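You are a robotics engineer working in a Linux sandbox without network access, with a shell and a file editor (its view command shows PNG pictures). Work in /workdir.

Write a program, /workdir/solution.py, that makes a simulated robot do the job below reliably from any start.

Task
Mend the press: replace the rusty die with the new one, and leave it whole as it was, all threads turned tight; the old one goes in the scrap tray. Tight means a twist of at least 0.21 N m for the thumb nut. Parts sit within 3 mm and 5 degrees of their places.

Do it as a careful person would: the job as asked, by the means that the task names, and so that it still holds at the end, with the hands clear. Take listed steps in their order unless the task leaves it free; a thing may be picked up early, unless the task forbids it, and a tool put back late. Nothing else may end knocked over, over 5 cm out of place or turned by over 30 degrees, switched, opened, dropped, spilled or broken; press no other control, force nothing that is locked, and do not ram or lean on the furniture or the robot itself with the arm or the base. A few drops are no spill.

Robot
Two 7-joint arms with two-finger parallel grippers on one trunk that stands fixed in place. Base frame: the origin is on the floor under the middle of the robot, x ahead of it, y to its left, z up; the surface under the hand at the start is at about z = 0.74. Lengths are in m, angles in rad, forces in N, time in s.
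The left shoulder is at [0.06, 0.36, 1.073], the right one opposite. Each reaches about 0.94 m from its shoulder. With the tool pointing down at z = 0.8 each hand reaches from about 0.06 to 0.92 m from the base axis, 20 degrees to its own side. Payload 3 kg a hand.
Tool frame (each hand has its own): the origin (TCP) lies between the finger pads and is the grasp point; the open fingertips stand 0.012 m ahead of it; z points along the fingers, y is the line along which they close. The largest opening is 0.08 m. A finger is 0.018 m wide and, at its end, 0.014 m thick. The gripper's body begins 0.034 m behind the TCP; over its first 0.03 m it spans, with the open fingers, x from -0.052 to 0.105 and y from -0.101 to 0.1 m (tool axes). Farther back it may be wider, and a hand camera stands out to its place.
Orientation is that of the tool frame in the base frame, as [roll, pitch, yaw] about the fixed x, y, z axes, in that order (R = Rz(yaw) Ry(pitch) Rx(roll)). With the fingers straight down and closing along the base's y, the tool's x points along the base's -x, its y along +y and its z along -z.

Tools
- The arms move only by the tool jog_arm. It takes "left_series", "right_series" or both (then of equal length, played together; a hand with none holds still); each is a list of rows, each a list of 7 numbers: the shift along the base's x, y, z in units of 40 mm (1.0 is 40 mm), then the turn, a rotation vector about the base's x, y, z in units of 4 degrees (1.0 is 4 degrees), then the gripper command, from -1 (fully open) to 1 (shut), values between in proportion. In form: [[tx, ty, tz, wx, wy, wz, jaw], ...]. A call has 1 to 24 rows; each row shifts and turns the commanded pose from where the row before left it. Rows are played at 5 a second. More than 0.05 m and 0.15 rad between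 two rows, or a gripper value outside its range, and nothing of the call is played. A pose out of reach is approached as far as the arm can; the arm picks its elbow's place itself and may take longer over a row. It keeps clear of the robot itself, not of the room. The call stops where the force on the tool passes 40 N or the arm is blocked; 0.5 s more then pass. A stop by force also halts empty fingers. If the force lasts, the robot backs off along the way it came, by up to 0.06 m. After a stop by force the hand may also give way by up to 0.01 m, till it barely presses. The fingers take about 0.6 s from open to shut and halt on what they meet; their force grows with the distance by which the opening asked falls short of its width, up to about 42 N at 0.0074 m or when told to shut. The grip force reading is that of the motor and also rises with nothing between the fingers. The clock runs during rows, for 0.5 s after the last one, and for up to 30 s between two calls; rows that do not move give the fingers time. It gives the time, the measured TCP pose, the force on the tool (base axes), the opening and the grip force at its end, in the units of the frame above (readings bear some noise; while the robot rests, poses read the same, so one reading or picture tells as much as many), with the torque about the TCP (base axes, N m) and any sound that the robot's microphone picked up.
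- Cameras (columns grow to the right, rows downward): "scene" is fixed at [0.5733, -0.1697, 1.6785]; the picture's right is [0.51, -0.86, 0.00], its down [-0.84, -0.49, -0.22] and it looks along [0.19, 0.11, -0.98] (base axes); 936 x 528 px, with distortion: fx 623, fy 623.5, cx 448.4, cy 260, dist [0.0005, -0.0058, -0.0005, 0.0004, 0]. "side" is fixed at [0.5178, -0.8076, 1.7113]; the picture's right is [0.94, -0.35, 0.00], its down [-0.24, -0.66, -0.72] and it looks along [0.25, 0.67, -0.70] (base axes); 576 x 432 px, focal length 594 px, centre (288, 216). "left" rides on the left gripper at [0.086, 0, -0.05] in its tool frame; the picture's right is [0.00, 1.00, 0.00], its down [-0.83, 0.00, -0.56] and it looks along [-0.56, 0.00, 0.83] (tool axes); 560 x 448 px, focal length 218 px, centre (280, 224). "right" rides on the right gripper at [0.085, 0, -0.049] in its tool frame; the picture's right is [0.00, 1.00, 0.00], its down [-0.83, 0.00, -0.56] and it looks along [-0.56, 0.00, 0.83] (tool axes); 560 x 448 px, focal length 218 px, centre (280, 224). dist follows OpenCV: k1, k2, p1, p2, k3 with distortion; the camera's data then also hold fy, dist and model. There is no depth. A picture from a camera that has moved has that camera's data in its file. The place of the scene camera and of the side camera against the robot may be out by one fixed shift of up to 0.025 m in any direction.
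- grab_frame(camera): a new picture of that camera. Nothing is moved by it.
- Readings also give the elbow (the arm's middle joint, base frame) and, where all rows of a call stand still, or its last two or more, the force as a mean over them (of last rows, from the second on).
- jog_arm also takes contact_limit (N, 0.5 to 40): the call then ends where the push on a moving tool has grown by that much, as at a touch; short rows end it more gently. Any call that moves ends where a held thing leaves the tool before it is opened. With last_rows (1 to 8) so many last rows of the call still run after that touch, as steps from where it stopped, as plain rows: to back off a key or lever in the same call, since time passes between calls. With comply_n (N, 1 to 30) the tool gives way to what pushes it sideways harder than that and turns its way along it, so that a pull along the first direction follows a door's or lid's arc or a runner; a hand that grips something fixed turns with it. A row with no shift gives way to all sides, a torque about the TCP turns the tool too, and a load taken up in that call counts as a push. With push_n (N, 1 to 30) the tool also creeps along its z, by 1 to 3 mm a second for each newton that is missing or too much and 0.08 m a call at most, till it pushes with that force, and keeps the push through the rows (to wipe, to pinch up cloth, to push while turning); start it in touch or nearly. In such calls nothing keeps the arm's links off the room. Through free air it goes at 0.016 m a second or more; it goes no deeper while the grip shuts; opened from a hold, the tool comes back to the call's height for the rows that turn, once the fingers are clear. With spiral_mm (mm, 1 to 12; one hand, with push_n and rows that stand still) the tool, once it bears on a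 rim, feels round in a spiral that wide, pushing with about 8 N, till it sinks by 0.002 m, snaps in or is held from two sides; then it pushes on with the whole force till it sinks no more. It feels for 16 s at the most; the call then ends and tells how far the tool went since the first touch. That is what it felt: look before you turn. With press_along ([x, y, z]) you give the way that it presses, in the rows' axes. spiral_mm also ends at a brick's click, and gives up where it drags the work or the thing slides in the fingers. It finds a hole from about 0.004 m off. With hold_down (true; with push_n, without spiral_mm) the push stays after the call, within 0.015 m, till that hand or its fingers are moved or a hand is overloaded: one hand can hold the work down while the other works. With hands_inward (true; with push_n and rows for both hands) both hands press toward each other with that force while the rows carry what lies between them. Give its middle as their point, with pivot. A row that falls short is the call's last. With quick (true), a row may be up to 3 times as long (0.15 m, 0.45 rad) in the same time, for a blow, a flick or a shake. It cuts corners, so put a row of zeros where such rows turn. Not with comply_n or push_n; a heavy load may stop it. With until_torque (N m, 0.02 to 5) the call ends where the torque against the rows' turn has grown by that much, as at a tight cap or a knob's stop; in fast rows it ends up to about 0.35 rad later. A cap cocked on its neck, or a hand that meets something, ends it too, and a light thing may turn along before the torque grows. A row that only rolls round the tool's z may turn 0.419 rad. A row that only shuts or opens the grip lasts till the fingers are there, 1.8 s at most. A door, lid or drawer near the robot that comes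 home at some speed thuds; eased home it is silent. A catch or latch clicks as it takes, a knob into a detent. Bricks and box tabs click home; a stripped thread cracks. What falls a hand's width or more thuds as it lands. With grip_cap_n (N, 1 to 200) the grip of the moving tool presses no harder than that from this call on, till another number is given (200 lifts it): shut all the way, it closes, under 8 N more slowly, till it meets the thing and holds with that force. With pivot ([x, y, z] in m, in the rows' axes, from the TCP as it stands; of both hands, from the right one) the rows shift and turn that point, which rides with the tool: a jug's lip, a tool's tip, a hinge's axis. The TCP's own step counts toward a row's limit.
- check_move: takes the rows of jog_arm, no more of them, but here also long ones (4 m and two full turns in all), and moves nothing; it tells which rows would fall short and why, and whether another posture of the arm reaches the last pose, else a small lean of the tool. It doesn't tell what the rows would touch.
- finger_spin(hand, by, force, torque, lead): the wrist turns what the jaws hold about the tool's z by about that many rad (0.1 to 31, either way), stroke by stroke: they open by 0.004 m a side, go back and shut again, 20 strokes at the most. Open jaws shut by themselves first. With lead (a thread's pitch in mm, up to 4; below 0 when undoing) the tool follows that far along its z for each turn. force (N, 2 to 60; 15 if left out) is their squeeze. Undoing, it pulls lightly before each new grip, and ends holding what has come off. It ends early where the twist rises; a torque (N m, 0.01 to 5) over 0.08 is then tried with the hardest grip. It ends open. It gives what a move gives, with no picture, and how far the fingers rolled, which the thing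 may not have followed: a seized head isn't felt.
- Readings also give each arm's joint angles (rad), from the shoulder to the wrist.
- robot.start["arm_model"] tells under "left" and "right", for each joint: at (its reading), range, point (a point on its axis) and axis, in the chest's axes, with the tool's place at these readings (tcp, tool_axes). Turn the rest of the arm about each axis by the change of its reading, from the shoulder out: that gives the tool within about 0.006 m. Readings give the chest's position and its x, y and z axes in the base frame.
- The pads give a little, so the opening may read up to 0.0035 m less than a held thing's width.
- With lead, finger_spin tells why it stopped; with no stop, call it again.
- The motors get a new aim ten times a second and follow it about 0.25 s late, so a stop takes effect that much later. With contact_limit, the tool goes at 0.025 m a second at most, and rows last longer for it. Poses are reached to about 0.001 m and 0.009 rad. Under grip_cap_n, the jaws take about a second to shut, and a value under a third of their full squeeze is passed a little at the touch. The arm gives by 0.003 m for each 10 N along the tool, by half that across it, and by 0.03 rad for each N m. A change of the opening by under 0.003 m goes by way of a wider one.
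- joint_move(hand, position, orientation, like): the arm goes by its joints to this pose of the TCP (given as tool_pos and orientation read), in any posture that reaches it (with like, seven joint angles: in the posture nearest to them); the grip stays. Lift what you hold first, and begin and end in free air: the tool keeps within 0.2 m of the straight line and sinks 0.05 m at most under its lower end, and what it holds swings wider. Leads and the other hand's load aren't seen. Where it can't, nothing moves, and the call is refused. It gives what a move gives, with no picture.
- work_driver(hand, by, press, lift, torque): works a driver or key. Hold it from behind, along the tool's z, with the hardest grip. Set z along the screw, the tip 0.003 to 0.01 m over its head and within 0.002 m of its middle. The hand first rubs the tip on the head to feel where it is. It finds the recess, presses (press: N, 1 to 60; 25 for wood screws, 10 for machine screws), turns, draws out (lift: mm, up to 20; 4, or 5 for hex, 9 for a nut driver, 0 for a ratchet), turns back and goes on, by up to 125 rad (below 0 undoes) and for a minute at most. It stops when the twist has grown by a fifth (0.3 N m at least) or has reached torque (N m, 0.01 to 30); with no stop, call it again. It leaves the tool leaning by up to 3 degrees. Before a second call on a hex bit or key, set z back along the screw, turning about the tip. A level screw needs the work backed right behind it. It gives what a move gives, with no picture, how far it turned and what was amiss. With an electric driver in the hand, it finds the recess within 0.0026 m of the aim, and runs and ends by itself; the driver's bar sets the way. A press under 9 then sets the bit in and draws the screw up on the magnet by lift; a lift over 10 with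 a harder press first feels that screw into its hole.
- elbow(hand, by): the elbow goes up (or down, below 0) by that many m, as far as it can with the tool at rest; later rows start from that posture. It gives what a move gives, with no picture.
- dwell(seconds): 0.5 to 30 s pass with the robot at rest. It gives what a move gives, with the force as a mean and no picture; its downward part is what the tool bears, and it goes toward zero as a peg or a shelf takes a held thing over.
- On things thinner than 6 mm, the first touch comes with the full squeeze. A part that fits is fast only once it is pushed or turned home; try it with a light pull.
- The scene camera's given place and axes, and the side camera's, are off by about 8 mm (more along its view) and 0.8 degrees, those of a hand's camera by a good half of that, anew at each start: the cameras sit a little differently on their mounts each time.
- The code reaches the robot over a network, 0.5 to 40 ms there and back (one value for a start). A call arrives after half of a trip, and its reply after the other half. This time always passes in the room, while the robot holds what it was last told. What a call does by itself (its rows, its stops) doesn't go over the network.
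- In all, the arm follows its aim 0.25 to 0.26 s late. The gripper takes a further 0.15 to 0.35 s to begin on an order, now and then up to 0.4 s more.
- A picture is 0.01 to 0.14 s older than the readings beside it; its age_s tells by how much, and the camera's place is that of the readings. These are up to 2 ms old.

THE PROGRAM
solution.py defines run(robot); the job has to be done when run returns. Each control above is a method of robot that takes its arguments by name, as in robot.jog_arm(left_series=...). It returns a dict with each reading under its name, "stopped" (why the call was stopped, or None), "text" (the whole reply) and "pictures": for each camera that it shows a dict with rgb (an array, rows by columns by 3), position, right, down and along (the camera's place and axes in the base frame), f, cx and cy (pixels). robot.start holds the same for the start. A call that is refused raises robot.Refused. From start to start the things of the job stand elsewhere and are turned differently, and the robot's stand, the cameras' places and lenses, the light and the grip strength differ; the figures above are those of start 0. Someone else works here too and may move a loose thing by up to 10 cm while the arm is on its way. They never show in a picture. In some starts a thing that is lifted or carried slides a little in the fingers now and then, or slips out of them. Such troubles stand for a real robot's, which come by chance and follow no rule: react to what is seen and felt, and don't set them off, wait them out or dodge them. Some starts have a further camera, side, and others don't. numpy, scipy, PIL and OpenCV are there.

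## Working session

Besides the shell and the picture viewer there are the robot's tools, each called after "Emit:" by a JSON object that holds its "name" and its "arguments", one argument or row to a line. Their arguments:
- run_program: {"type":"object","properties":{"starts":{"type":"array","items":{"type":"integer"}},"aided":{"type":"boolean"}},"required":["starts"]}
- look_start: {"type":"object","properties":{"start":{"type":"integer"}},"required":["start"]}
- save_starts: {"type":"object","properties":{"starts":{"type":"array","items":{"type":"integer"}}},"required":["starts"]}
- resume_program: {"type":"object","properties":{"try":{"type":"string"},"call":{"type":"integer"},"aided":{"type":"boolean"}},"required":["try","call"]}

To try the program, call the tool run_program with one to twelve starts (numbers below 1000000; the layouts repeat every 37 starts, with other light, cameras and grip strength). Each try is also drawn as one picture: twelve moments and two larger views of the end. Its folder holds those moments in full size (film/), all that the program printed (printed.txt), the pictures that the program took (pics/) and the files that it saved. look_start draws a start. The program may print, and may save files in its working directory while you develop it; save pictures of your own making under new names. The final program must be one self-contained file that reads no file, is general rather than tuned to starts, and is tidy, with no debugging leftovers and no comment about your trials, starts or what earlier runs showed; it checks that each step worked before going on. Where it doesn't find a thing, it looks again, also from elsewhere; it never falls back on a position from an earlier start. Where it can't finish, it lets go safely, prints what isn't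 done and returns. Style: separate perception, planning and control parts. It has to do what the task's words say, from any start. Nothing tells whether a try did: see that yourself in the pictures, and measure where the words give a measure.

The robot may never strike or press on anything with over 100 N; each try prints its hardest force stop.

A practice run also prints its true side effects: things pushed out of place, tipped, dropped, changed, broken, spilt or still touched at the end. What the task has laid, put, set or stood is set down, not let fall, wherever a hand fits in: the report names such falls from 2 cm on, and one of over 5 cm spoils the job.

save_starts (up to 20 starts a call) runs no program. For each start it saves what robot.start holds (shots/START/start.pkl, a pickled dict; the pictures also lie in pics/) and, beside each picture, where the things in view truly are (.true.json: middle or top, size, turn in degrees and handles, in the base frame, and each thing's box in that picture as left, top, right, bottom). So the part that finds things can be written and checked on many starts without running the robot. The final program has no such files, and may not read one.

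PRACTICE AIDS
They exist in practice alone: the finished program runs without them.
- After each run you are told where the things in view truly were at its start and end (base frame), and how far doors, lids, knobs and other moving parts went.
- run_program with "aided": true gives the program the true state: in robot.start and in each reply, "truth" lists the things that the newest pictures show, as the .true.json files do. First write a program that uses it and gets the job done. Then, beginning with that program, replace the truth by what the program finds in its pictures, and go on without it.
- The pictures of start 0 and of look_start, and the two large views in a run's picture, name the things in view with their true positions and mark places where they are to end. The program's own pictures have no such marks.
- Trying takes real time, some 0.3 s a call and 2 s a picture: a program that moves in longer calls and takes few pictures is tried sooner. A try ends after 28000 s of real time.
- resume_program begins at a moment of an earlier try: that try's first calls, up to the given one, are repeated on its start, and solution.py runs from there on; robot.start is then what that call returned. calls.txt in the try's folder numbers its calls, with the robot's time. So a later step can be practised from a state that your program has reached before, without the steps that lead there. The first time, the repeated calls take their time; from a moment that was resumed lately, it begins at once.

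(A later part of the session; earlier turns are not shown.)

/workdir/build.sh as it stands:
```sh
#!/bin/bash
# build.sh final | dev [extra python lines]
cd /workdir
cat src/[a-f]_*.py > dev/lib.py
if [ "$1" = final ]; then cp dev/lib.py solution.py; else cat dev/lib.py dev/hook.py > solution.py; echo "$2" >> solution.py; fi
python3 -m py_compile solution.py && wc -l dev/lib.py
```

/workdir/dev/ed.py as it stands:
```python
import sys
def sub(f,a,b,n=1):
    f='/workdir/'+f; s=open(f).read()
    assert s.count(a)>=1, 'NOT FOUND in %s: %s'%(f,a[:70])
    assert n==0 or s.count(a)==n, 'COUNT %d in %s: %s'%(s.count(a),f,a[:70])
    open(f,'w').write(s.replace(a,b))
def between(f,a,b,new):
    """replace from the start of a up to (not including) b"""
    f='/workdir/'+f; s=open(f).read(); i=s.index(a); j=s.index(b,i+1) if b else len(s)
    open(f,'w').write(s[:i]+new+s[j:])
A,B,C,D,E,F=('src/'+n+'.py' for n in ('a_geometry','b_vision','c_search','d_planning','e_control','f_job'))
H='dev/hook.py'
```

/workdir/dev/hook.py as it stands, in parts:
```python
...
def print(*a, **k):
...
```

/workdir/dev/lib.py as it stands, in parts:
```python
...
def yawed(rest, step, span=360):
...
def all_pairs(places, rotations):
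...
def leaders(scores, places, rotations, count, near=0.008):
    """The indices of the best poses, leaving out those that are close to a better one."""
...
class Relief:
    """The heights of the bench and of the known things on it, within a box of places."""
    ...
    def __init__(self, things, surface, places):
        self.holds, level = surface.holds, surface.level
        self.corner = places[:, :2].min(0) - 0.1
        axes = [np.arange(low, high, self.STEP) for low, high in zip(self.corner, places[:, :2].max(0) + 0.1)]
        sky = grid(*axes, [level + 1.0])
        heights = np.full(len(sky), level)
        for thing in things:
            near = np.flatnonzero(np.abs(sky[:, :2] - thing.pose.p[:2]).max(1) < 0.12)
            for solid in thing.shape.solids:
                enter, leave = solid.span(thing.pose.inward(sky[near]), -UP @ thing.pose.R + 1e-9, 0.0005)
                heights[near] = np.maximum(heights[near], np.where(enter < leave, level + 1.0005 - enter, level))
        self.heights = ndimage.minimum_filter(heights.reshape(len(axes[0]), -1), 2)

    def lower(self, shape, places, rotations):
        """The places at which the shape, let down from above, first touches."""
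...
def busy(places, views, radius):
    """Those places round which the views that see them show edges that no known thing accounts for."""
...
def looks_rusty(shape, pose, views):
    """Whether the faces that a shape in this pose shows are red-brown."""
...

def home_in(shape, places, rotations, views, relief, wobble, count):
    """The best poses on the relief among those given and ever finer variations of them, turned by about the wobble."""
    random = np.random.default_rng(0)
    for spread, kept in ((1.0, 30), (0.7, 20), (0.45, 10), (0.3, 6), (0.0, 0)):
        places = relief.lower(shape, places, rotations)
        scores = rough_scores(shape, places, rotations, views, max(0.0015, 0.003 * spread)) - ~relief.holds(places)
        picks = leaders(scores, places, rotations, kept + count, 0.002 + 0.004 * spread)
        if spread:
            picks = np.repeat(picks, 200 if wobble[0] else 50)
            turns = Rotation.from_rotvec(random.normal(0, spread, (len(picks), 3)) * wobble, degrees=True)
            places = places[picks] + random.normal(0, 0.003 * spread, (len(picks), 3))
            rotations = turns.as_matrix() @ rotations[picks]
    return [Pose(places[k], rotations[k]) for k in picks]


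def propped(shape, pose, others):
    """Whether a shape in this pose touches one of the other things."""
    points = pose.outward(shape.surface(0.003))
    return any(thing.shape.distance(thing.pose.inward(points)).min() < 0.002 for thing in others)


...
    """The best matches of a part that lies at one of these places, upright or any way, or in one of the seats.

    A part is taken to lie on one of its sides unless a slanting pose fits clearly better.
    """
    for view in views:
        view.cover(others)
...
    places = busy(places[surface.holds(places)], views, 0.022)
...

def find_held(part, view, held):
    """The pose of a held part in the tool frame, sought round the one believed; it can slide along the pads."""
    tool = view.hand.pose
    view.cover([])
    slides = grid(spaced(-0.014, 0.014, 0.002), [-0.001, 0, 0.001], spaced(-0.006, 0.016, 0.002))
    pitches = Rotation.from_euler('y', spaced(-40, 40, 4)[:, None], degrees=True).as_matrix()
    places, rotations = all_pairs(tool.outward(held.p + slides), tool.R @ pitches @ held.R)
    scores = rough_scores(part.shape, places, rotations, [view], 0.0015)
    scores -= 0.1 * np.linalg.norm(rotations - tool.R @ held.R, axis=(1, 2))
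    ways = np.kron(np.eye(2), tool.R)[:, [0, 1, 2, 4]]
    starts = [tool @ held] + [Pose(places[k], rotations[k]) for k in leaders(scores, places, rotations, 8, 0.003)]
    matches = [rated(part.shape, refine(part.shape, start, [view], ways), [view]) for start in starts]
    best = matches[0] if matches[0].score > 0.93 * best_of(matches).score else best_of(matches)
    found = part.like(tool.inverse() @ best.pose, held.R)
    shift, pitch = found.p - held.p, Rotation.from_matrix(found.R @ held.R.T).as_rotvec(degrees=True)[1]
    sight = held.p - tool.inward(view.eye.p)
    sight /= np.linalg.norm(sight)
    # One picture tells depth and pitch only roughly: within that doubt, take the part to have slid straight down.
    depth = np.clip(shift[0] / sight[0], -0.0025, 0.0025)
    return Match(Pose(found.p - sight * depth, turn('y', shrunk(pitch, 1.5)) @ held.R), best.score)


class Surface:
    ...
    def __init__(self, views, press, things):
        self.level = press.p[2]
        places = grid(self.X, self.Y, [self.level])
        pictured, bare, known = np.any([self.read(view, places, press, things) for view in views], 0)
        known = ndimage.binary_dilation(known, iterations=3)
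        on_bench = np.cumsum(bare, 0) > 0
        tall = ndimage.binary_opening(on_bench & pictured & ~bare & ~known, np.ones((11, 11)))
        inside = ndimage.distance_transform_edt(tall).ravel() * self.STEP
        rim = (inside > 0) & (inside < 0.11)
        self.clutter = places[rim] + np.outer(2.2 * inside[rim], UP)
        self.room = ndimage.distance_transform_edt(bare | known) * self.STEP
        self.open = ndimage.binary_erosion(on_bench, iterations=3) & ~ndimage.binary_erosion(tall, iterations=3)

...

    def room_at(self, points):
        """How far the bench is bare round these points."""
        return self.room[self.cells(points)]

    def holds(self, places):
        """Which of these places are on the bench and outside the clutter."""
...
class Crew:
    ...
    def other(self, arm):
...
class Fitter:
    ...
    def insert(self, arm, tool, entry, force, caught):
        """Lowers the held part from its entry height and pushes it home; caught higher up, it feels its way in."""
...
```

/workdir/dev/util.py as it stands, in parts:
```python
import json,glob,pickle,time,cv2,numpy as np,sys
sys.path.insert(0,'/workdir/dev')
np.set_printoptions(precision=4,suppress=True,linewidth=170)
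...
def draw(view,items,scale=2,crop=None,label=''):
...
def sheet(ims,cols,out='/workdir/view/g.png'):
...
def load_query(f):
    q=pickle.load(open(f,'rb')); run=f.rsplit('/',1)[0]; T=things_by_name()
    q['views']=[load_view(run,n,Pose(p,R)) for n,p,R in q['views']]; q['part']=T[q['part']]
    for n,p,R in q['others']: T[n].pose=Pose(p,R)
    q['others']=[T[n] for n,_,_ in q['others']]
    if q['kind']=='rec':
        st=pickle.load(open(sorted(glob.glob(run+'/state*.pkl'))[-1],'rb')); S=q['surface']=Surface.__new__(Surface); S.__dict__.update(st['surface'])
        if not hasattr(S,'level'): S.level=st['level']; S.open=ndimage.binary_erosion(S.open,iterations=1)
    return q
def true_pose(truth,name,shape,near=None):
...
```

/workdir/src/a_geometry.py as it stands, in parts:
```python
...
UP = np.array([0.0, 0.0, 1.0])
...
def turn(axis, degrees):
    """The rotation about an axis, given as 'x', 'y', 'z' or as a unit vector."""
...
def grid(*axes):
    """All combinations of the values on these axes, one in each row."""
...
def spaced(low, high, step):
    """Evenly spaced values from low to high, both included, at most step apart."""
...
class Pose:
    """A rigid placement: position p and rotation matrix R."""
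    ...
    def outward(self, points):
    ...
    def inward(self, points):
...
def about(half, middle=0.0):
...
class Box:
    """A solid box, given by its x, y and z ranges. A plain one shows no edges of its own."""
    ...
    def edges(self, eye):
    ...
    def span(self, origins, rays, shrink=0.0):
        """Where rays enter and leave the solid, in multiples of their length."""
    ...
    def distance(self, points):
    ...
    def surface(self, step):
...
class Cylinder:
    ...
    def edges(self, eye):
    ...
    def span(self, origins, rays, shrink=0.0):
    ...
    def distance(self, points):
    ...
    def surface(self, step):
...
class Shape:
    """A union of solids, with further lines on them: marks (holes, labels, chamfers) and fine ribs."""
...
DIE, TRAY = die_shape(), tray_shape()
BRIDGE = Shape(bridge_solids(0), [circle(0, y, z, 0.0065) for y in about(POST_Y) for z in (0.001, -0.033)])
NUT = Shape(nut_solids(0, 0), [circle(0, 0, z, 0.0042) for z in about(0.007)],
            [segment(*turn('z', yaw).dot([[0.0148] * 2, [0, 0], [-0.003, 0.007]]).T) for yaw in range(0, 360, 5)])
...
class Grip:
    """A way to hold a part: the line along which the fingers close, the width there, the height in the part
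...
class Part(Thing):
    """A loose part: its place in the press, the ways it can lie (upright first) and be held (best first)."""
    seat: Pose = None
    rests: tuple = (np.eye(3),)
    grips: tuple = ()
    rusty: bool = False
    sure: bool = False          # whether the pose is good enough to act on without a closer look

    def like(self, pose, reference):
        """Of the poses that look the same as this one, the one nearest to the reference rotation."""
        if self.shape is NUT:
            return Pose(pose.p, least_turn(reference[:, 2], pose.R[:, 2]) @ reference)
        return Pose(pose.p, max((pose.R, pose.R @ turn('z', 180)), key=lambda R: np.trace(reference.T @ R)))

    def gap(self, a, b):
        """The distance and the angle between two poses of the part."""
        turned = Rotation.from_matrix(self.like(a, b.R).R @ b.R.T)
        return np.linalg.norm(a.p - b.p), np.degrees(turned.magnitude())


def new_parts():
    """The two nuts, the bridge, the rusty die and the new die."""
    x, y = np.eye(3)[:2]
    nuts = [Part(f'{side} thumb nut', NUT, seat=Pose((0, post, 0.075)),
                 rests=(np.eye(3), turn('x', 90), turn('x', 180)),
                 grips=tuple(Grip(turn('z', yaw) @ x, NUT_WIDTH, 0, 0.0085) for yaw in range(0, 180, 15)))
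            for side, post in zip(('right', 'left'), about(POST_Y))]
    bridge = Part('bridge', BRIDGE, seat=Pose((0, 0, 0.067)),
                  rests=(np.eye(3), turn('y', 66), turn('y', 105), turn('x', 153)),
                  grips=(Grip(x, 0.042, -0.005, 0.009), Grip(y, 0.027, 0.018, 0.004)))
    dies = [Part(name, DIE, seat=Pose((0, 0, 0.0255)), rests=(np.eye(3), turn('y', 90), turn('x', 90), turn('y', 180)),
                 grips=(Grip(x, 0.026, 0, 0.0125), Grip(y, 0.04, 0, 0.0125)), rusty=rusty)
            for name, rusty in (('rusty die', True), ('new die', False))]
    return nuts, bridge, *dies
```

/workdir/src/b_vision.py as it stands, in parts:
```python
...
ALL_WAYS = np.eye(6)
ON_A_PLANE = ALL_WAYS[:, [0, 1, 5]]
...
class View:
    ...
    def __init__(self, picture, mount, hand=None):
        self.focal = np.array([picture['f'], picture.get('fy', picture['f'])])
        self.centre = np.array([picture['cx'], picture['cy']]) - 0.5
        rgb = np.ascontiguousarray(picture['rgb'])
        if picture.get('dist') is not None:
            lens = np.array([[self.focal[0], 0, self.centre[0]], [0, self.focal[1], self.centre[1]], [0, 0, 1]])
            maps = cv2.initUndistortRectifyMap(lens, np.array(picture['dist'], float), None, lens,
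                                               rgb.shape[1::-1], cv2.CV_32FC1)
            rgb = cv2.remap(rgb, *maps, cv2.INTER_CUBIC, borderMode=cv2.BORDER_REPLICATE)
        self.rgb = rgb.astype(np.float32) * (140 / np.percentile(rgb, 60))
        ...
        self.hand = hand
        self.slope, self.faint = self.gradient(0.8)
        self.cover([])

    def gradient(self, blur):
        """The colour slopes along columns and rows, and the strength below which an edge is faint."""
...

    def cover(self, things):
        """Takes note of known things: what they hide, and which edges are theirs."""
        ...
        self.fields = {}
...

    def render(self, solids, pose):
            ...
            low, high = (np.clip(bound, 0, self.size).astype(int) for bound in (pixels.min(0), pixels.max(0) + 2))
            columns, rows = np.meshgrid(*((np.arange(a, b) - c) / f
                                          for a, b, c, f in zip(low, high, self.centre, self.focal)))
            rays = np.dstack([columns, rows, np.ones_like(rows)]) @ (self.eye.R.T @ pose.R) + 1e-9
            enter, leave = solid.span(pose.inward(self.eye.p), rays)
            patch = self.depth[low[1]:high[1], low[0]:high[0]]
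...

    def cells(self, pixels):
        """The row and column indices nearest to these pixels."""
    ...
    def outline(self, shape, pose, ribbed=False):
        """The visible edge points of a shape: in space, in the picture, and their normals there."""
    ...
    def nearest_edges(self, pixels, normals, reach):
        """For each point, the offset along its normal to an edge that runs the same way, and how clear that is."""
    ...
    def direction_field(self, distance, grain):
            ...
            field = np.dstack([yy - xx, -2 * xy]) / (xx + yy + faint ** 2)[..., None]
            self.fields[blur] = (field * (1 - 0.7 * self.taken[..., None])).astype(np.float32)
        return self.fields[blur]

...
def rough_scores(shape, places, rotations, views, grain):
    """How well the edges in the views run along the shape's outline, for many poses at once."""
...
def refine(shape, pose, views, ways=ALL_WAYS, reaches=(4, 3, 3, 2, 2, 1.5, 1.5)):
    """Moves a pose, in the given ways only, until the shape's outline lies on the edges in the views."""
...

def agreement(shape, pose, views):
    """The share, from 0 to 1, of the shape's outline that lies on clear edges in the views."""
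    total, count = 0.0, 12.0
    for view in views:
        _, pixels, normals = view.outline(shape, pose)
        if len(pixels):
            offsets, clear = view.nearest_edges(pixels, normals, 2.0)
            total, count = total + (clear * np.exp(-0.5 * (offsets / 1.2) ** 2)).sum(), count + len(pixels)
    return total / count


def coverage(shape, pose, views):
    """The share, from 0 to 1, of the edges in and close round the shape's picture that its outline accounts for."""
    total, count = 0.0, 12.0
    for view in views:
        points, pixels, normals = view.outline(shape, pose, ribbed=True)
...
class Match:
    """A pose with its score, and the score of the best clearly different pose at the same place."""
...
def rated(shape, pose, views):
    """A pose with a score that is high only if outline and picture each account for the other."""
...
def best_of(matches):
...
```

View /workdir/view/g.png

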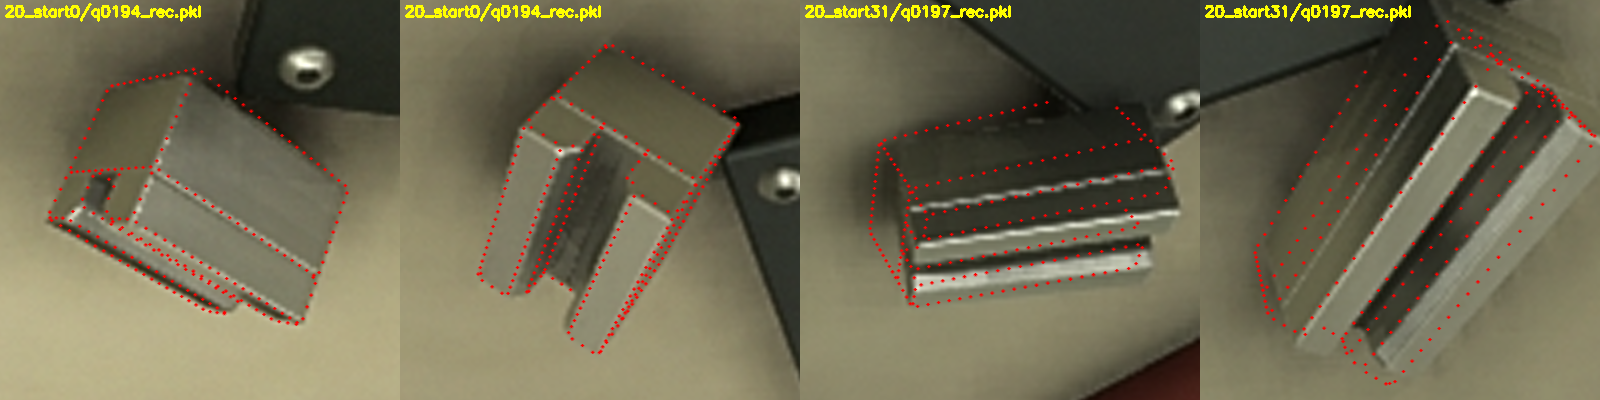

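```bash
cd /workdir && cat > /tmp/e.py <<'EOF'
import sys; sys.path.insert(0,'/workdir/dev')
from ed import *
between(C,"def home_in(","def propped(",'''def home_in(shape, places, rotations, views, relief, wobble, population, count):
    """The best poses on the relief among those given and ever finer variations of them, turned by about the wobble."""
    random = np.random.default_rng(0)
    for spread, kept in ((1.0, 20), (0.6, 20), (0.35, 10), (0.2, 5), (0.0, 1)):
        places = relief.lower(shape, places, rotations)
        scores = rough_scores(shape, places, rotations, views, max(0.0015, 0.003 * spread)) - ~relief.holds(places)
        picks = leaders(scores, places, rotations, kept * count, 0.002 + 0.004 * spread)
        if spread:
            picks = np.resize(picks, population)
            turns = Rotation.from_rotvec(random.normal(0, spread, (population, 3)) * wobble, degrees=True)
            places = places[picks] + random.normal(0, 0.004 * spread, (population, 3))
            rotations = turns.as_matrix() @ rotations[picks]
    return [Pose(places[k], rotations[k]) for k in picks]


''')
between(C,"def recognise(","def find_held(",'''def ways_to_lie(part, any_way):
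    """For each side on which a part can lie, the rotations to try."""
    step = 6 if part.shape is BRIDGE else 12
    return [yawed(rest, step, 360 if abs(rest[2, 2]) < 1 else step if part.shape is NUT else 180)
            for rest in part.rests[:None if any_way else 1]]


def likely_places(shape, places, rotations, views, relief, count):
    """A few places, well apart, at which the views show something like the shape."""
    places, rotations = all_pairs(places, rotations)
    scores = rough_scores(shape, relief.lower(shape, places, rotations), rotations, views, 0.003)
    picks = []
    while len(picks) < count and scores.max(initial=0) > 0.05:
        picks.append(places[scores.argmax()])
        scores[np.linalg.norm(places - picks[-1], axis=1) < 0.03] = 0
    return picks


def lying_matches(part, place, any_way, views, relief):
    """Matches of a part that lies on one of its sides close to a place."""
    places = place + grid(*[spaced(-0.012, 0.012, 0.004)] * 2, [0])
    return [rated(part.shape, refine(part.shape, pose, views, ON_A_PLANE), views)
            for rotations in ways_to_lie(part, any_way)
            for pose in home_in(part.shape, *all_pairs(places, rotations), views, relief, [0, 0, 6], 600, 2)]


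def leaning_matches(part, starts, views, relief, others):
    """Matches of a part that leans in some way, sought round these poses; they count for less than lying ones."""
    shape = part.shape
    starts = np.array([pose.p for pose in starts]), np.array([pose.R for pose in starts])
    poses = home_in(shape, *starts, views, relief, [20, 20, 15], 12000 if shape is DIE else 5000, 8)
    matches = [rated(shape, refine(shape, pose, views), views) for pose in poses]
    matches += [rated(shape, refine(shape, best_of(matches).pose @ twin, views), views) for twin in part.twins]
    return [Match(match.pose, match.score * (0.95 if propped(shape, match.pose, others) else 0.85)) for match in matches]


def recognise(part, views, others, surface, places, any_way, seats=(), count=1):
    """The best matches of a part that lies at one of these places, upright or any way, or in one of the seats."""
    for view in views:
        view.cover(others)
    shape, relief = part.shape, Relief(others, surface, places)
    places = busy(places[surface.holds(places)], views, 0.022)[::2 if shape is BRIDGE else 1]
    groups = [[rated(shape, refine(shape, seat, views, ALL_WAYS[:, :3]), views) for seat in seats]] * bool(seats)
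    for place in likely_places(shape, places, np.vstack(ways_to_lie(part, any_way)), views, relief, count + 2):
        matches = lying_matches(part, place, any_way, views, relief)
        best = best_of(matches)
        if any_way and best.score > 0.25:
            twins = [refine(shape, best.pose @ twin, views, ON_A_PLANE) for twin in part.twins]
            matches += leaning_matches(part, [match.pose for match in matches], views, relief, others)
            matches += [rated(shape, pose, views) for pose in twins]
        groups.append(matches)
    matches = sorted((match for group in groups for match in group if surface.holds(match.pose.p)),
                     key=lambda match: -match.score)
    best = []
    for match in matches:
        if (all(np.linalg.norm(match.pose.p - other.pose.p) > 0.03 for other in best)
                and (shape is not DIE or part.rusty == looks_rusty(DIE, match.pose, views))):
            gaps = [(other.score, *part.gap(other.pose, match.pose)) for other in matches]
            match.rival = max([score for score, distance, angle in gaps if distance < 0.03 and angle > 25], default=0.0)
            best.append(match)
    return best[:count]


''')
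sub(A,'''    """A loose part: its place in the press, the ways it can lie (upright first) and be held (best first)."""''','''    """A loose part: its place in the press, the ways it can lie (upright first) and be held (best first), and the
    turns after which it looks nearly the same."""''')
sub(A,"    grips: tuple = ()\n","    grips: tuple = ()\n    twins: tuple = ()\n")
sub(A,"                 rests=(np.eye(3), turn('x', 90), turn('x', 180)),\n","                 rests=(np.eye(3), turn('x', 90), turn('x', 180)), twins=(Pose((0, 0, 0.004), turn('x', 180)),),\n")
sub(A,"Grip(y, 0.04, 0, 0.0125)), rusty=rusty)","Grip(y, 0.04, 0, 0.0125)), rusty=rusty,\n                 twins=tuple(Pose(R=turn('y', angle)) for angle in (90, 180, 270)))")
EOF
python3 /tmp/e.py && ./build.sh dev "" && export OMP_NUM_THREADS=1 && time python3 dev/evalq.py runs/020_start{0,5,26,31,35,8}/q*rec.pkl
```

```text
1921 dev/lib.py
020/0/q0027_rec              new die   3 0.60/0.00 err [-4.4  2.4 -4.1] tilt 0/30 [0.49, 0.42] 2.8s BAD
020/0/q0194_rec              new die   2 0.44/0.36 err [92.4 85.8 -4.1] tilt 0/30  5.7s BAD
020/0/q0200_rec              new die   3 0.48/0.45 err [149.2  81.6   2.9] tilt 136/30  6.0s BAD
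020/0/q0210_rec              new die   5 0.42/0.39 err [250.2 -29.3  10.6] tilt 61/30  9.5s BAD
020/5/q0027_rec              new die   3 0.66/0.00 err [-0.1  0.7  2. ] tilt 0/0 [0.46, 0.39] 2.8s 
020/5/q0085_rec              thumb nut 2 0.24/0.20 err [-70.8 -83.    8.1] tilt 90/53  2.1s BAD
020/5/q0091_rec              thumb nut 3 0.47/0.38 err [ 0.2  1.4 -1.6] tilt 44/53  5.0s BAD
020/5/q0166_rec              bridge    2 0.67/0.32 err [ 1.6 -1.5  1.5] tilt 0/0  12.2s BAD
020/5/q0199_rec              new die   2 0.58/0.43 err [-0.3  0.2  2. ] tilt 0/0  5.1s 
020/5/q0224_rec              new die   2 0.56/0.40 err [0.6 0.1 2. ] tilt 0/0  5.6s 
020/5/q0266_rec              bridge    2 0.62/0.33 err [ 1.3 -0.2  2.6] tilt 0/0  12.1s BAD
020/26/q0026_rec             new die   3 0.73/0.00 err [-0.5  0.5 -0.3] tilt 0/0 [0.48, 0.45] 2.9s 
020/26/q0087_rec             thumb nut 2 0.59/0.54 err [ 0.2  0.6 -1. ] tilt 90/90  2.6s 
020/26/q0093_rec             thumb nut 3 0.59/0.48 err [ 0.6  0.6 -1. ] tilt 90/90  4.2s 
020/26/q0103_rec             thumb nut 5 0.57/0.50 err [ 0.1  0.2 -1. ] tilt 90/90  5.0s 
020/26/q0113_rec             thumb nut 3 0.61/0.57 err [-0.3 -1.1 -1. ] tilt 90/90 [0.5, 0.5] 7.5s 
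020/26/q0117_rec             thumb nut 2 0.61/0.51 err [ 0.9  0.6 -1. ] tilt 90/90  3.4s 
020/26/q0123_rec             thumb nut 3 0.56/0.50 err [-0.1 -0.6 -1. ] tilt 90/90  4.5s 
020/26/q0127_rec             thumb nut 2 0.23/0.22 err [-162.4 -408.7   -1. ] tilt 90/90  1.3s BAD
020/26/q0133_rec             thumb nut 3 0.55/0.40 err [  36.6 -414.6    5.1] tilt 103/90  2.6s BAD
020/26/q0143_rec             thumb nut 5 0.31/0.00 err [  -5.7 -121.2    7.7] tilt 0/0  3.4s BAD
020/26/q0152_rec             thumb nut 3 0.64/0.61 err [-0.3 -0.8 -1. ] tilt 90/90 [0.51, 0.46] 7.3s 
020/26/q0156_rec             thumb nut 2 0.47/0.38 err [189.1 112.3 -61.4] tilt 50/0  2.6s BAD
020/26/q0162_rec             thumb nut 3 0.61/0.57 err [121.6 258.5 -75.9] tilt 113/0  3.6s BAD
020/26/q0270_rec             new die   2 0.46/0.40 err [ 112.9 -195.5   63.7] tilt 0/0  5.5s BAD
020/26/q0277_rec             new die   3 0.32/0.31 err [  95.9 -133.5   21.2] tilt 0/0  7.3s BAD
020/26/q0287_rec             new die   3 0.71/0.55 err [ 0.3  0.8 -0.3] tilt 0/0 [0.53, 0.49] 16.4s 
020/26/q0291_rec             new die   2 0.51/0.43 err [-0.1 -0.3 -0.3] tilt 0/0  5.2s 
020/31/q0027_rec             new die   3 0.38/0.00 err [ 124.7 -525.    -4.5] tilt 0/19 [0.38, 0.35] 2.4s BAD
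020/31/q0092_rec             thumb nut 2 0.57/0.45 err [-0.9  0.   2. ] tilt 0/0  2.5s 
020/31/q0149_rec             thumb nut 2 0.56/0.46 err [-0.4 -0.5  2. ] tilt 0/0  2.6s 
020/31/q0197_rec             new die   2 0.61/0.52 err [-0.6  1.6  2. ] tilt 17/19  3.8s BAD
020/31/q0203_rec             new die   3 0.58/0.45 err [-0.9  0.6  2.1] tilt 18/19  7.1s 
020/31/q0226_rec             new die   2 0.74/0.44 err [131.2 -83.1  78.1] tilt 98/0  4.4s BAD
020/35/q0026_rec             new die   3 0.65/0.00 err [ 1.1 -0.9 -0.4] tilt 0/0 [0.56, 0.45] 2.2s 
020/35/q0157_rec             new die   2 0.62/0.47 err [-0.3  0.5 -0.4] tilt 0/0  4.5s 
020/35/q0184_rec             new die   2 0.57/0.45 err [-0.3 -0.3 -0.4] tilt 0/0  3.9s 
020/35/q0217_rec             bridge    2 0.44/0.23 err [-0.9  0.4 -0.9] tilt 90/90  10.0s 
020/35/q0223_rec             bridge    3 0.52/0.23 err [-0.1  0.  -0.9] tilt 90/90  10.7s 
020/35/q0230_rec             bridge    2 0.60/0.41 err [-0.2  0.  -0.3] tilt 73/72  9.0s 
020/35/q0236_rec             bridge    3 0.55/0.36 err [-0.1  0.4 -0.5] tilt 73/72  14.5s 
020/8/q0027_rec              new die   3 0.74/0.00 err [-0.5  0.4  1.1] tilt 0/0 [0.46, 0.44] 2.7s 
020/8/q0195_rec              rusty die 2 0.70/0.52 err [-0.6 -1.   1.1] tilt 0/0  5.3s 
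020/8/q0201_rec              rusty die 3 0.64/0.49 err [-0.3 -0.2  1.1] tilt 0/0  7.5s 
020/8/q0216_rec              rusty die 2 0.63/0.50 err [0.1 0.6 1.1] tilt 0/0  5.3s 
020/8/q0237_rec              new die   2 0.63/0.42 err [-0.2 -0.4  1.1] tilt 0/0  6.5s 
real	2m15.136s
user	4m21.162s
sys	0m1.551s
```

```bash
cd /workdir/dev && cat > t9.py <<'EOF'
from util import *
ims=[]
for f in sys.argv[1:]:
    q=load_query(f); part=q['part']; vs=q['views']
    r=recognise(part,vs,q['others'],q['surface'],q['places'].astype(float),q['any_way'],[Pose(*s) for s in q['seats']],q['count'])
    print(f,[(round(float(m.score),2),round(m.pose.tilt),m.pose.p.round(3)) for m in r],[len(v.outline(part.shape,r[0].pose)[0]) for v in vs],agreement(part.shape,r[0].pose,vs),coverage(part.shape,r[0].pose,vs))
    for v in (vs*2)[:3]: ims.append(draw(v,[(part.shape,r[0].pose)],3,400,label=f[9:]))
sheet(ims,6)
EOF
python3 t9.py ../runs/020_start31/q0226_rec.pkl ../runs/020_start26/q0{162,133,270}_rec.pkl
```

```text
../runs/020_start31/q0226_rec.pkl [(0.74, 98, array([ 0.769, -0.035,  0.831]))] [0, 55] 0.8011472146027963 0.7554888963141999
../runs/020_start26/q0162_rec.pkl [(0.61, 113, array([0.89 , 0.302, 0.739]))] [14, 17, 23] 0.5988812520760638 0.6872957961253379
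../runs/020_start26/q0133_rec.pkl [(0.55, 103, array([ 0.751, -0.602,  0.76 ]))] [0, 125, 109] 0.6024619962136092 0.6874620439000858
../runs/020_start26/q0270_rec.pkl [(0.46, 0, array([ 0.786, -0.077,  0.817]))] [92, 0] 0.5191197286487308 0.4043228837001708
```

View /workdir/view/g.png

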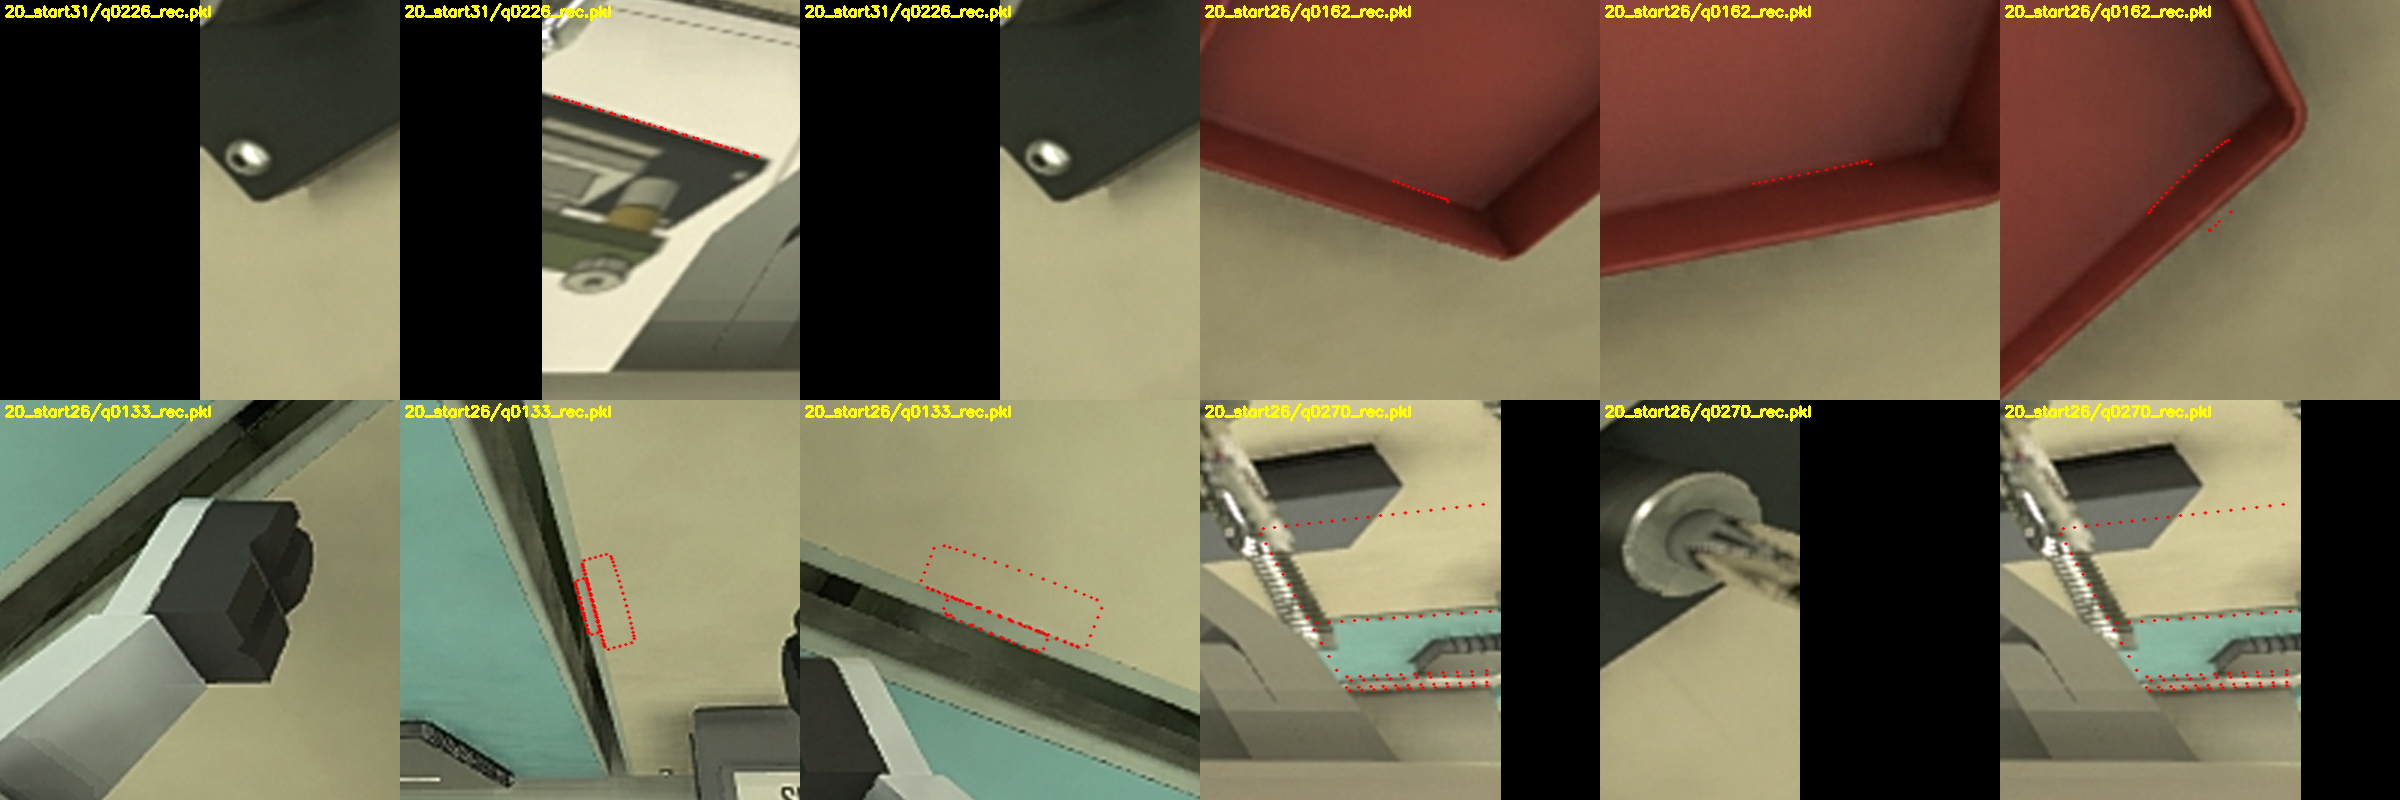

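```bash
cd /workdir && cat > /tmp/e.py <<'EOF'
import sys; sys.path.insert(0,'/workdir/dev')
from ed import *
between(B,"def agreement(","def coverage(",'''def agreement(shape, pose, views):
    """The share, from 0 to 1, of the shape's outline that lies on clear edges in the views, whichever way it runs."""
    found, expected, whole = np.zeros((len(views), 2, 2)), np.zeros((len(views), 2, 2)), 1
    for k, view in enumerate(views):
        _, pixels, normals = view.outline(shape, pose)
        whole += len(shape.edges(pose.inward(view.eye.p)))
        if len(pixels):
            offsets, clear = view.nearest_edges(pixels, normals, 2.0)
            weights = clear * np.exp(-0.5 * (offsets / 1.2) ** 2) * view.trust[view.cells(pixels)]
            found[k], expected[k] = normals.T @ (normals * weights[:, None]), normals.T @ normals
    found, expected = (np.sqrt(np.abs(np.linalg.det(sums))).sum() for sums in (found, expected))
    return found / max(expected + 6, 0.18 * whole)


''')
sub(B,"        self.slope, self.faint = self.gradient(0.8)\n","        self.slope, self.faint = self.gradient(0.8)\n        self.trust = np.ones(self.size[::-1], np.float32)       # how much an edge counts at each pixel\n")
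sub(B,"(field * (1 - 0.7 * self.taken[..., None])).astype(np.float32)","(field * (self.trust * (1 - 0.7 * self.taken))[..., None]).astype(np.float32)")
sub(B,'''    def cover(self, things):''','''    def rays(self, low, high):
        """The lines of sight, in the camera's axes, of the pixels from one corner to another."""
        columns, rows = np.meshgrid(*((np.arange(a, b) - c) / f for a, b, c, f in zip(low, high, self.centre, self.focal)))
        return np.dstack([columns, rows, np.ones_like(rows)])

    def cover(self, things):''')
between(B,"            columns, rows = np.meshgrid(*((np.arange(a, b) - c) / f\n","            enter, leave = solid.span(pose.inward(self.eye.p), rays)","            rays = self.rays(low, high) @ (self.eye.R.T @ pose.R) + 1e-9\n")
sub(C,"        self.open = ndimage","        self.plain = np.pad((on_bench & ~tall)[1:-1, 1:-1], 1)\n        self.open = ndimage")
sub(C,'''    def room_at(self''','''    def discount_clutter(self, view):
        """Makes the edges that a view shows on clutter or off the bench count for less."""
        rays = view.rays((0, 0), view.size) @ view.eye.R.T
        places = view.eye.p + rays * (self.level - view.eye.p[2]) / np.minimum(rays[..., 2:], -1e-6)
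        view.trust[~self.plain[self.cells(places)]] = 0.5

    def room_at(self''')
sub(C,"        view.cover(others)\n    shape, relief","        view.cover(others)\n        surface.discount_clutter(view)\n    shape, relief")
between(C,"def propped(","def ways_to_lie(",'''def plausibility(shape, pose, others, level):
    """How likely a shape is to lean in this pose: touching one of the other things, and sunk into nothing."""
    points = pose.outward(shape.surface(0.003))
    gap = min(thing.shape.distance(thing.pose.inward(points)).min() for thing in others)
    return 0.5 if min(gap, points[:, 2].min() - level) < -0.003 else 0.95 if gap < 0.002 else 0.85


''')
sub(C,"match.score * (0.95 if propped(shape, match.pose, others) else 0.85)) for match in matches]","match.score * plausibility(shape, match.pose, others, relief.level)) for match in matches]")
sub(C,"        self.holds, level = surface.holds, surface.level\n","        self.holds, self.level = surface.holds, surface.level\n")
sub(C,"""        sky = grid(*axes, [level + 1.0])
        heights = np.full(len(sky), level)""","""        sky = grid(*axes, [self.level + 1.0])
        heights = np.full(len(sky), self.level)""")
sub(C,"np.where(enter < leave, level + 1.0005 - enter, level))","(enter < leave) * (self.level + 1.0005 - enter))")
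sub(C,"            twins = [refine(shape, best.pose @ twin, views, ON_A_PLANE) for twin in part.twins]\n","            twins = [best.pose @ twin for twin in part.twins]\n            twins = [Pose(relief.lower(shape, [pose.p], pose.R[None])[0], pose.R) for pose in twins]\n")
sub(C,"matches += [rated(shape, pose, views) for pose in twins]","matches += [rated(shape, refine(shape, pose, views, ON_A_PLANE), views) for pose in twins]")
sub('dev/util.py',"        if not hasattr(S,'level'): S.level=st['level']; S.open=ndimage.binary_erosion(S.open,iterations=1)\n","""        if not hasattr(S,'level'): S.level=st['level']; S.plain=ndimage.binary_erosion(S.open,iterations=4); S.open=ndimage.binary_erosion(S.open,iterations=1)
""")
EOF
python3 /tmp/e.py && ./build.sh dev "" && export OMP_NUM_THREADS=1 && time python3 dev/evalq.py runs/020_start{0,5,26,31,35,8}/q*rec.pkl
```

```text
1938 dev/lib.py
020/0/q0027_rec              new die   3 0.59/0.00 err [-4.4  2.4 -4.1] tilt 0/30 [0.28, 0.26] 2.7s BAD
020/0/q0194_rec              new die   2 0.30/0.29 err [-71.   99.8  16.9] tilt 90/30  5.5s BAD
020/0/q0200_rec              new die   3 0.58/0.47 err [-0.9 -0.1 -0.2] tilt 33/30  4.3s 
020/0/q0210_rec              new die   5 0.24/0.23 err [252.2 -40.   -4.1] tilt 0/30  4.6s BAD
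020/5/q0027_rec              new die   3 0.60/0.00 err [-0.1  0.7  2. ] tilt 0/0 [0.3, 0.27] 2.7s 
020/5/q0085_rec              thumb nut 2 0.23/0.19 err [ -21.8 -149.6  -54.5] tilt 180/0  2.0s BAD
020/5/q0091_rec              thumb nut 3 0.29/0.26 err [ 57.7 100.    1.1] tilt 74/53  4.0s BAD
020/5/q0166_rec              bridge    2 0.67/0.24 err [ 1.6 -1.5  1.5] tilt 0/0  9.9s BAD
020/5/q0199_rec              new die   2 0.54/0.40 err [-0.3  0.2  2. ] tilt 0/0  5.6s 
020/5/q0224_rec              new die   2 0.55/0.39 err [0.6 0.1 2. ] tilt 0/0  4.9s 
020/5/q0266_rec              bridge    2 0.61/0.24 err [ 1.3 -0.2  2.6] tilt 0/0  11.1s BAD
020/26/q0026_rec             new die   3 0.69/0.00 err [-0.5  0.5 -0.3] tilt 0/0 [0.26, 0.26] 3.2s 
020/26/q0087_rec             thumb nut 2 0.60/0.54 err [ 0.2  0.6 -1. ] tilt 90/90  2.6s 
020/26/q0093_rec             thumb nut 3 0.56/0.46 err [ 0.6  0.6 -1. ] tilt 90/90  3.8s 
020/26/q0103_rec             thumb nut 5 0.56/0.49 err [ 0.1  0.2 -1. ] tilt 90/90  6.1s 
020/26/q0113_rec             thumb nut 3 0.61/0.57 err [-0.3 -1.1 -1. ] tilt 90/90 [0.33, 0.3] 8.2s 
020/26/q0117_rec             thumb nut 2 0.61/0.50 err [ 0.9  0.6 -1. ] tilt 90/90  2.8s 
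020/26/q0123_rec             thumb nut 3 0.57/0.53 err [-0.1 -0.6 -1. ] tilt 90/90  3.7s 
020/26/q0127_rec             thumb nut 2 0.19/0.13 err [-162.4 -402.7   -1. ] tilt 90/90  1.4s BAD
020/26/q0133_rec             thumb nut 3 0.16/0.16 err [  34.9 -410.8   -8.8] tilt 180/90  2.4s BAD
020/26/q0143_rec             thumb nut 5 0.17/0.15 err [ 179.7 -317.9   -8.8] tilt 0/90  3.9s BAD
020/26/q0152_rec             thumb nut 3 0.64/0.60 err [-0.3 -0.8 -1. ] tilt 90/90 [0.38, 0.31] 7.7s 
020/26/q0156_rec             thumb nut 2 0.29/0.20 err [ 96.9 130.6 -57. ] tilt 90/0  2.2s BAD
020/26/q0162_rec             thumb nut 3 0.27/0.26 err [ 93.9 131.5 -57. ] tilt 90/0  3.5s BAD
020/26/q0270_rec             new die   2 0.26/0.25 err [  24.  -201.1    6.2] tilt 90/0  4.7s BAD
020/26/q0277_rec             new die   3 0.30/0.30 err [  95.9 -133.5   21.2] tilt 0/0  7.0s BAD
020/26/q0287_rec             new die   3 0.67/0.53 err [ 0.3  0.7 -0.3] tilt 0/0 [0.5, 0.33] 19.4s 
020/26/q0291_rec             new die   2 0.49/0.40 err [-0.1 -0.3 -0.3] tilt 0/0  6.3s 
020/31/q0027_rec             new die   3 0.28/0.00 err [-40.5 278.5  -0.5] tilt 0/19 [0.25, 0.25] 2.8s BAD
020/31/q0092_rec             thumb nut 2 0.57/0.43 err [-0.9  0.   2. ] tilt 0/0  3.2s 
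020/31/q0149_rec             thumb nut 2 0.56/0.42 err [-0.4 -0.5  2. ] tilt 0/0  3.6s 
020/31/q0197_rec             new die   2 0.59/0.45 err [-0.6  1.6  2. ] tilt 17/19  4.4s BAD
020/31/q0203_rec             new die   3 0.58/0.44 err [-0.9  0.6  2. ] tilt 18/19  8.6s 
020/31/q0226_rec             new die   2 0.43/0.41 err [0.  0.5 2.5] tilt 0/0  5.6s BAD
020/35/q0026_rec             new die   3 0.61/0.00 err [ 1.  -0.7 -0.4] tilt 0/0 [0.26, 0.25] 2.7s 
020/35/q0157_rec             new die   2 0.61/0.44 err [-0.3  0.5 -0.4] tilt 0/0  5.1s 
020/35/q0184_rec             new die   2 0.56/0.43 err [-0.3 -0.3 -0.4] tilt 0/0  5.1s 
020/35/q0217_rec             bridge    2 0.19/0.16 err [25.7 -1.1 11.1] tilt 0/90  8.9s BAD
020/35/q0223_rec             bridge    3 0.47/0.24 err [-0.1  0.  -0.9] tilt 90/90  10.8s 
020/35/q0230_rec             bridge    2 0.61/0.37 err [-0.2  0.  -0.3] tilt 73/72  8.9s 
020/35/q0236_rec             bridge    3 0.53/0.33 err [-0.1  0.4 -0.5] tilt 73/72  13.1s 
020/8/q0027_rec              new die   3 0.70/0.00 err [-0.5  0.4  1.1] tilt 0/0 [0.33, 0.21] 2.7s 
020/8/q0195_rec              rusty die 2 0.69/0.52 err [-0.6 -1.   1.1] tilt 0/0  5.0s 
020/8/q0201_rec              rusty die 3 0.63/0.48 err [-0.3 -0.2  1.1] tilt 0/0  7.5s 
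020/8/q0216_rec              rusty die 2 0.65/0.50 err [0.1 0.6 1.1] tilt 0/0  4.9s 
020/8/q0237_rec              new die   2 0.64/0.41 err [-0.2 -0.4  1.1] tilt 0/0  5.8s 
real	2m12.655s
user	4m13.436s
sys	0m1.709s
```

```bash
cd /workdir/dev && cat > t13.py <<'EOF'
from util import *
ims=[]
for f in sys.argv[1:]:
    q=load_query(f); part=q['part']; vs=q['views']; S=q['surface']; shape=part.shape
    for v in vs: v.cover(q['others']); S.discount_clutter(v)
    places=q['places'].astype(float); tp=true_pose(q['truth'],part.name,part.shape,places.mean(0)); rel=Relief(q['others'],S,places)
    pl=busy(places[S.holds(places)],vs,0.022)
    print(f,'true',tp.p,tp.true_tilt,'holds',S.holds(tp.p),'nearest busy %.3f'%np.linalg.norm((pl-tp.p)[:,:2],axis=1).min(),len(pl))
    for p in likely_places(shape,pl,np.vstack(ways_to_lie(part,q['any_way'])),vs,rel,6):
        print('   ',(p-tp.p)[:2]*1000,'%.2f'%best_of(lying_matches(part,p,q['any_way'],vs,rel)).score)
    for v in vs[:2]: ims.append(draw(v,[(part.shape,tp)],2,400,label=f[9:]))
sheet(ims,4)
EOF
python3 t13.py ../runs/020_start0/q0194_rec.pkl ../runs/020_start5/q0091_rec.pkl ../runs/020_start35/q0217_rec.pkl ../runs/020_start31/q0027_rec.pkl
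```

```text
../runs/020_start0/q0194_rec.pkl true [ 0.838 -0.216  0.758] 30 holds True nearest busy 0.002 2646
    [-72.4049  94.3345] 0.30
    [-0.4049 70.3345] 0.18
    [-44.4049 106.3345] 0.26
    [-12.4049 106.3345] 0.27
    [ -44.4049 -113.6655] 0.15
    [ 3.5951 30.3345] 0.31
../runs/020_start5/q0091_rec.pkl true [ 0.894 -0.011  0.754] 53 holds True nearest busy 0.001 2067
    [-95.6087 -70.8087] 0.18
    [-115.6087   53.1913] 0.27
    [56.3913 97.1913] 0.29
    [ -87.6087 -110.8087] 0.18
    [24.3913 97.1913] 0.25
    [-87.6087 -38.8087] 0.21
../runs/020_start35/q0217_rec.pkl true [0.566 0.121 0.761] 90 holds True nearest busy 0.008 2293
    [27.5777 -1.4095] 0.19
    [43.5778 58.5905] 0.17
    [131.5778 -73.4095] 0.18
    [27.5777 30.5905] 0.17
    [11.5778 58.5905] 0.17
    [159.5778 -57.4095] 0.21
../runs/020_start31/q0027_rec.pkl true [ 0.837 -0.037  0.76 ] 19 holds True nearest busy 0.001 8456
    [  3. 103.] 0.22
    [-41. 107.] 0.25
    [-37. 279.] 0.28
    [ -5. 279.] 0.25
    [-65. 227.] 0.25
    [-121.  -73.] 0.33
```

View /workdir/view/g.png

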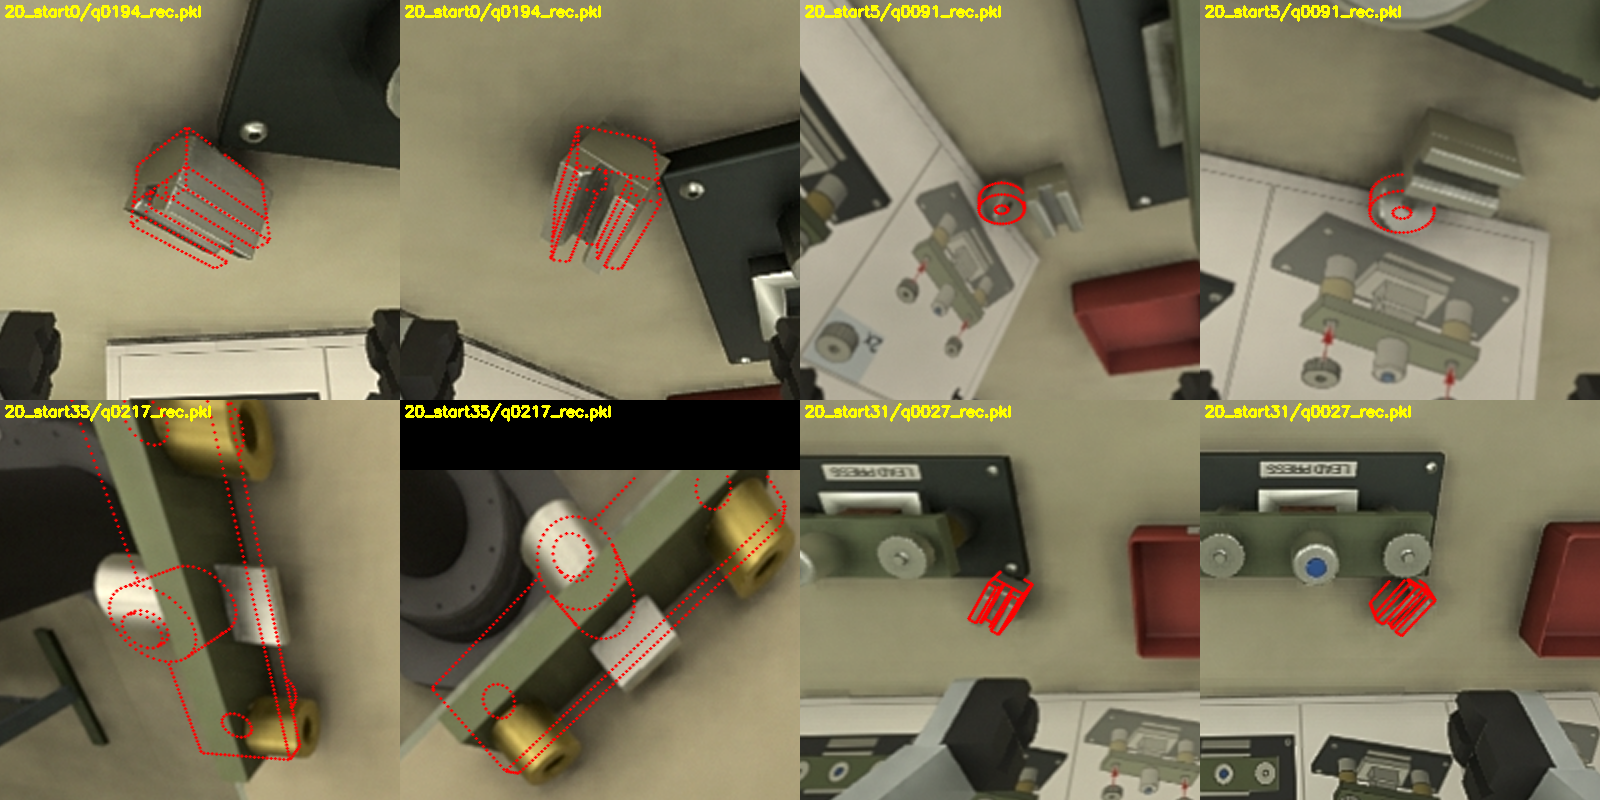

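```bash
cd /workdir/dev && cat > t14.py <<'EOF'
from util import *
sets=[]
for f,tilt in (('../runs/020_start35/q0223_rec.pkl',90),('../runs/020_start35/q0236_rec.pkl',72)):
    q=load_query(f); part=q['part']; vs=q['views']
    r=recognise(part,vs,q['others'],q['surface'],q['places'].astype(float),True,[],1); sets.append((r[0].pose,vs)); print(r[0].score, r[0].pose.R.T@UP, r[0].pose.p)
best=[]
for hx in np.arange(0.003,0.013,0.001):
  for hy in np.arange(0.012,0.021,0.001):
    for zb in np.arange(-0.034,-0.02,0.001):
        sh=Shape([Box(about(hx),about(hy),(zb,-0.011)),Box(about(0.021),about(0.076),(-0.011,0.001),plain=True)])
        best.append((np.mean([agreement(sh,p,vs) for p,vs in sets]),hx,hy,zb))
best.sort(reverse=True); print(np.array(best[:6]))
_,hx,hy,zb=best[0]; sh=Shape(BRIDGE.solids+[Box(about(hx),about(hy),(zb,-0.011))],BRIDGE.marks)
sheet([draw(v,[(sh,p)],3,560) for p,vs in sets for v in vs],3)
EOF
python3 t14.py
```

```text
0.47414631257122075 [-1.     -0.001  -0.0081] [0.5659 0.121  0.7601]
0.5325873466435956 [-0.958   0.0015  0.2867] [0.6419 0.1084 0.7625]
[[ 0.4918  0.003   0.015  -0.029 ]
 [ 0.4854  0.003   0.015  -0.03  ]
 [ 0.4852  0.004   0.015  -0.029 ]
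 [ 0.464   0.004   0.014  -0.029 ]
 [ 0.4577  0.003   0.015  -0.031 ]
 [ 0.4443  0.003   0.014  -0.029 ]]
```

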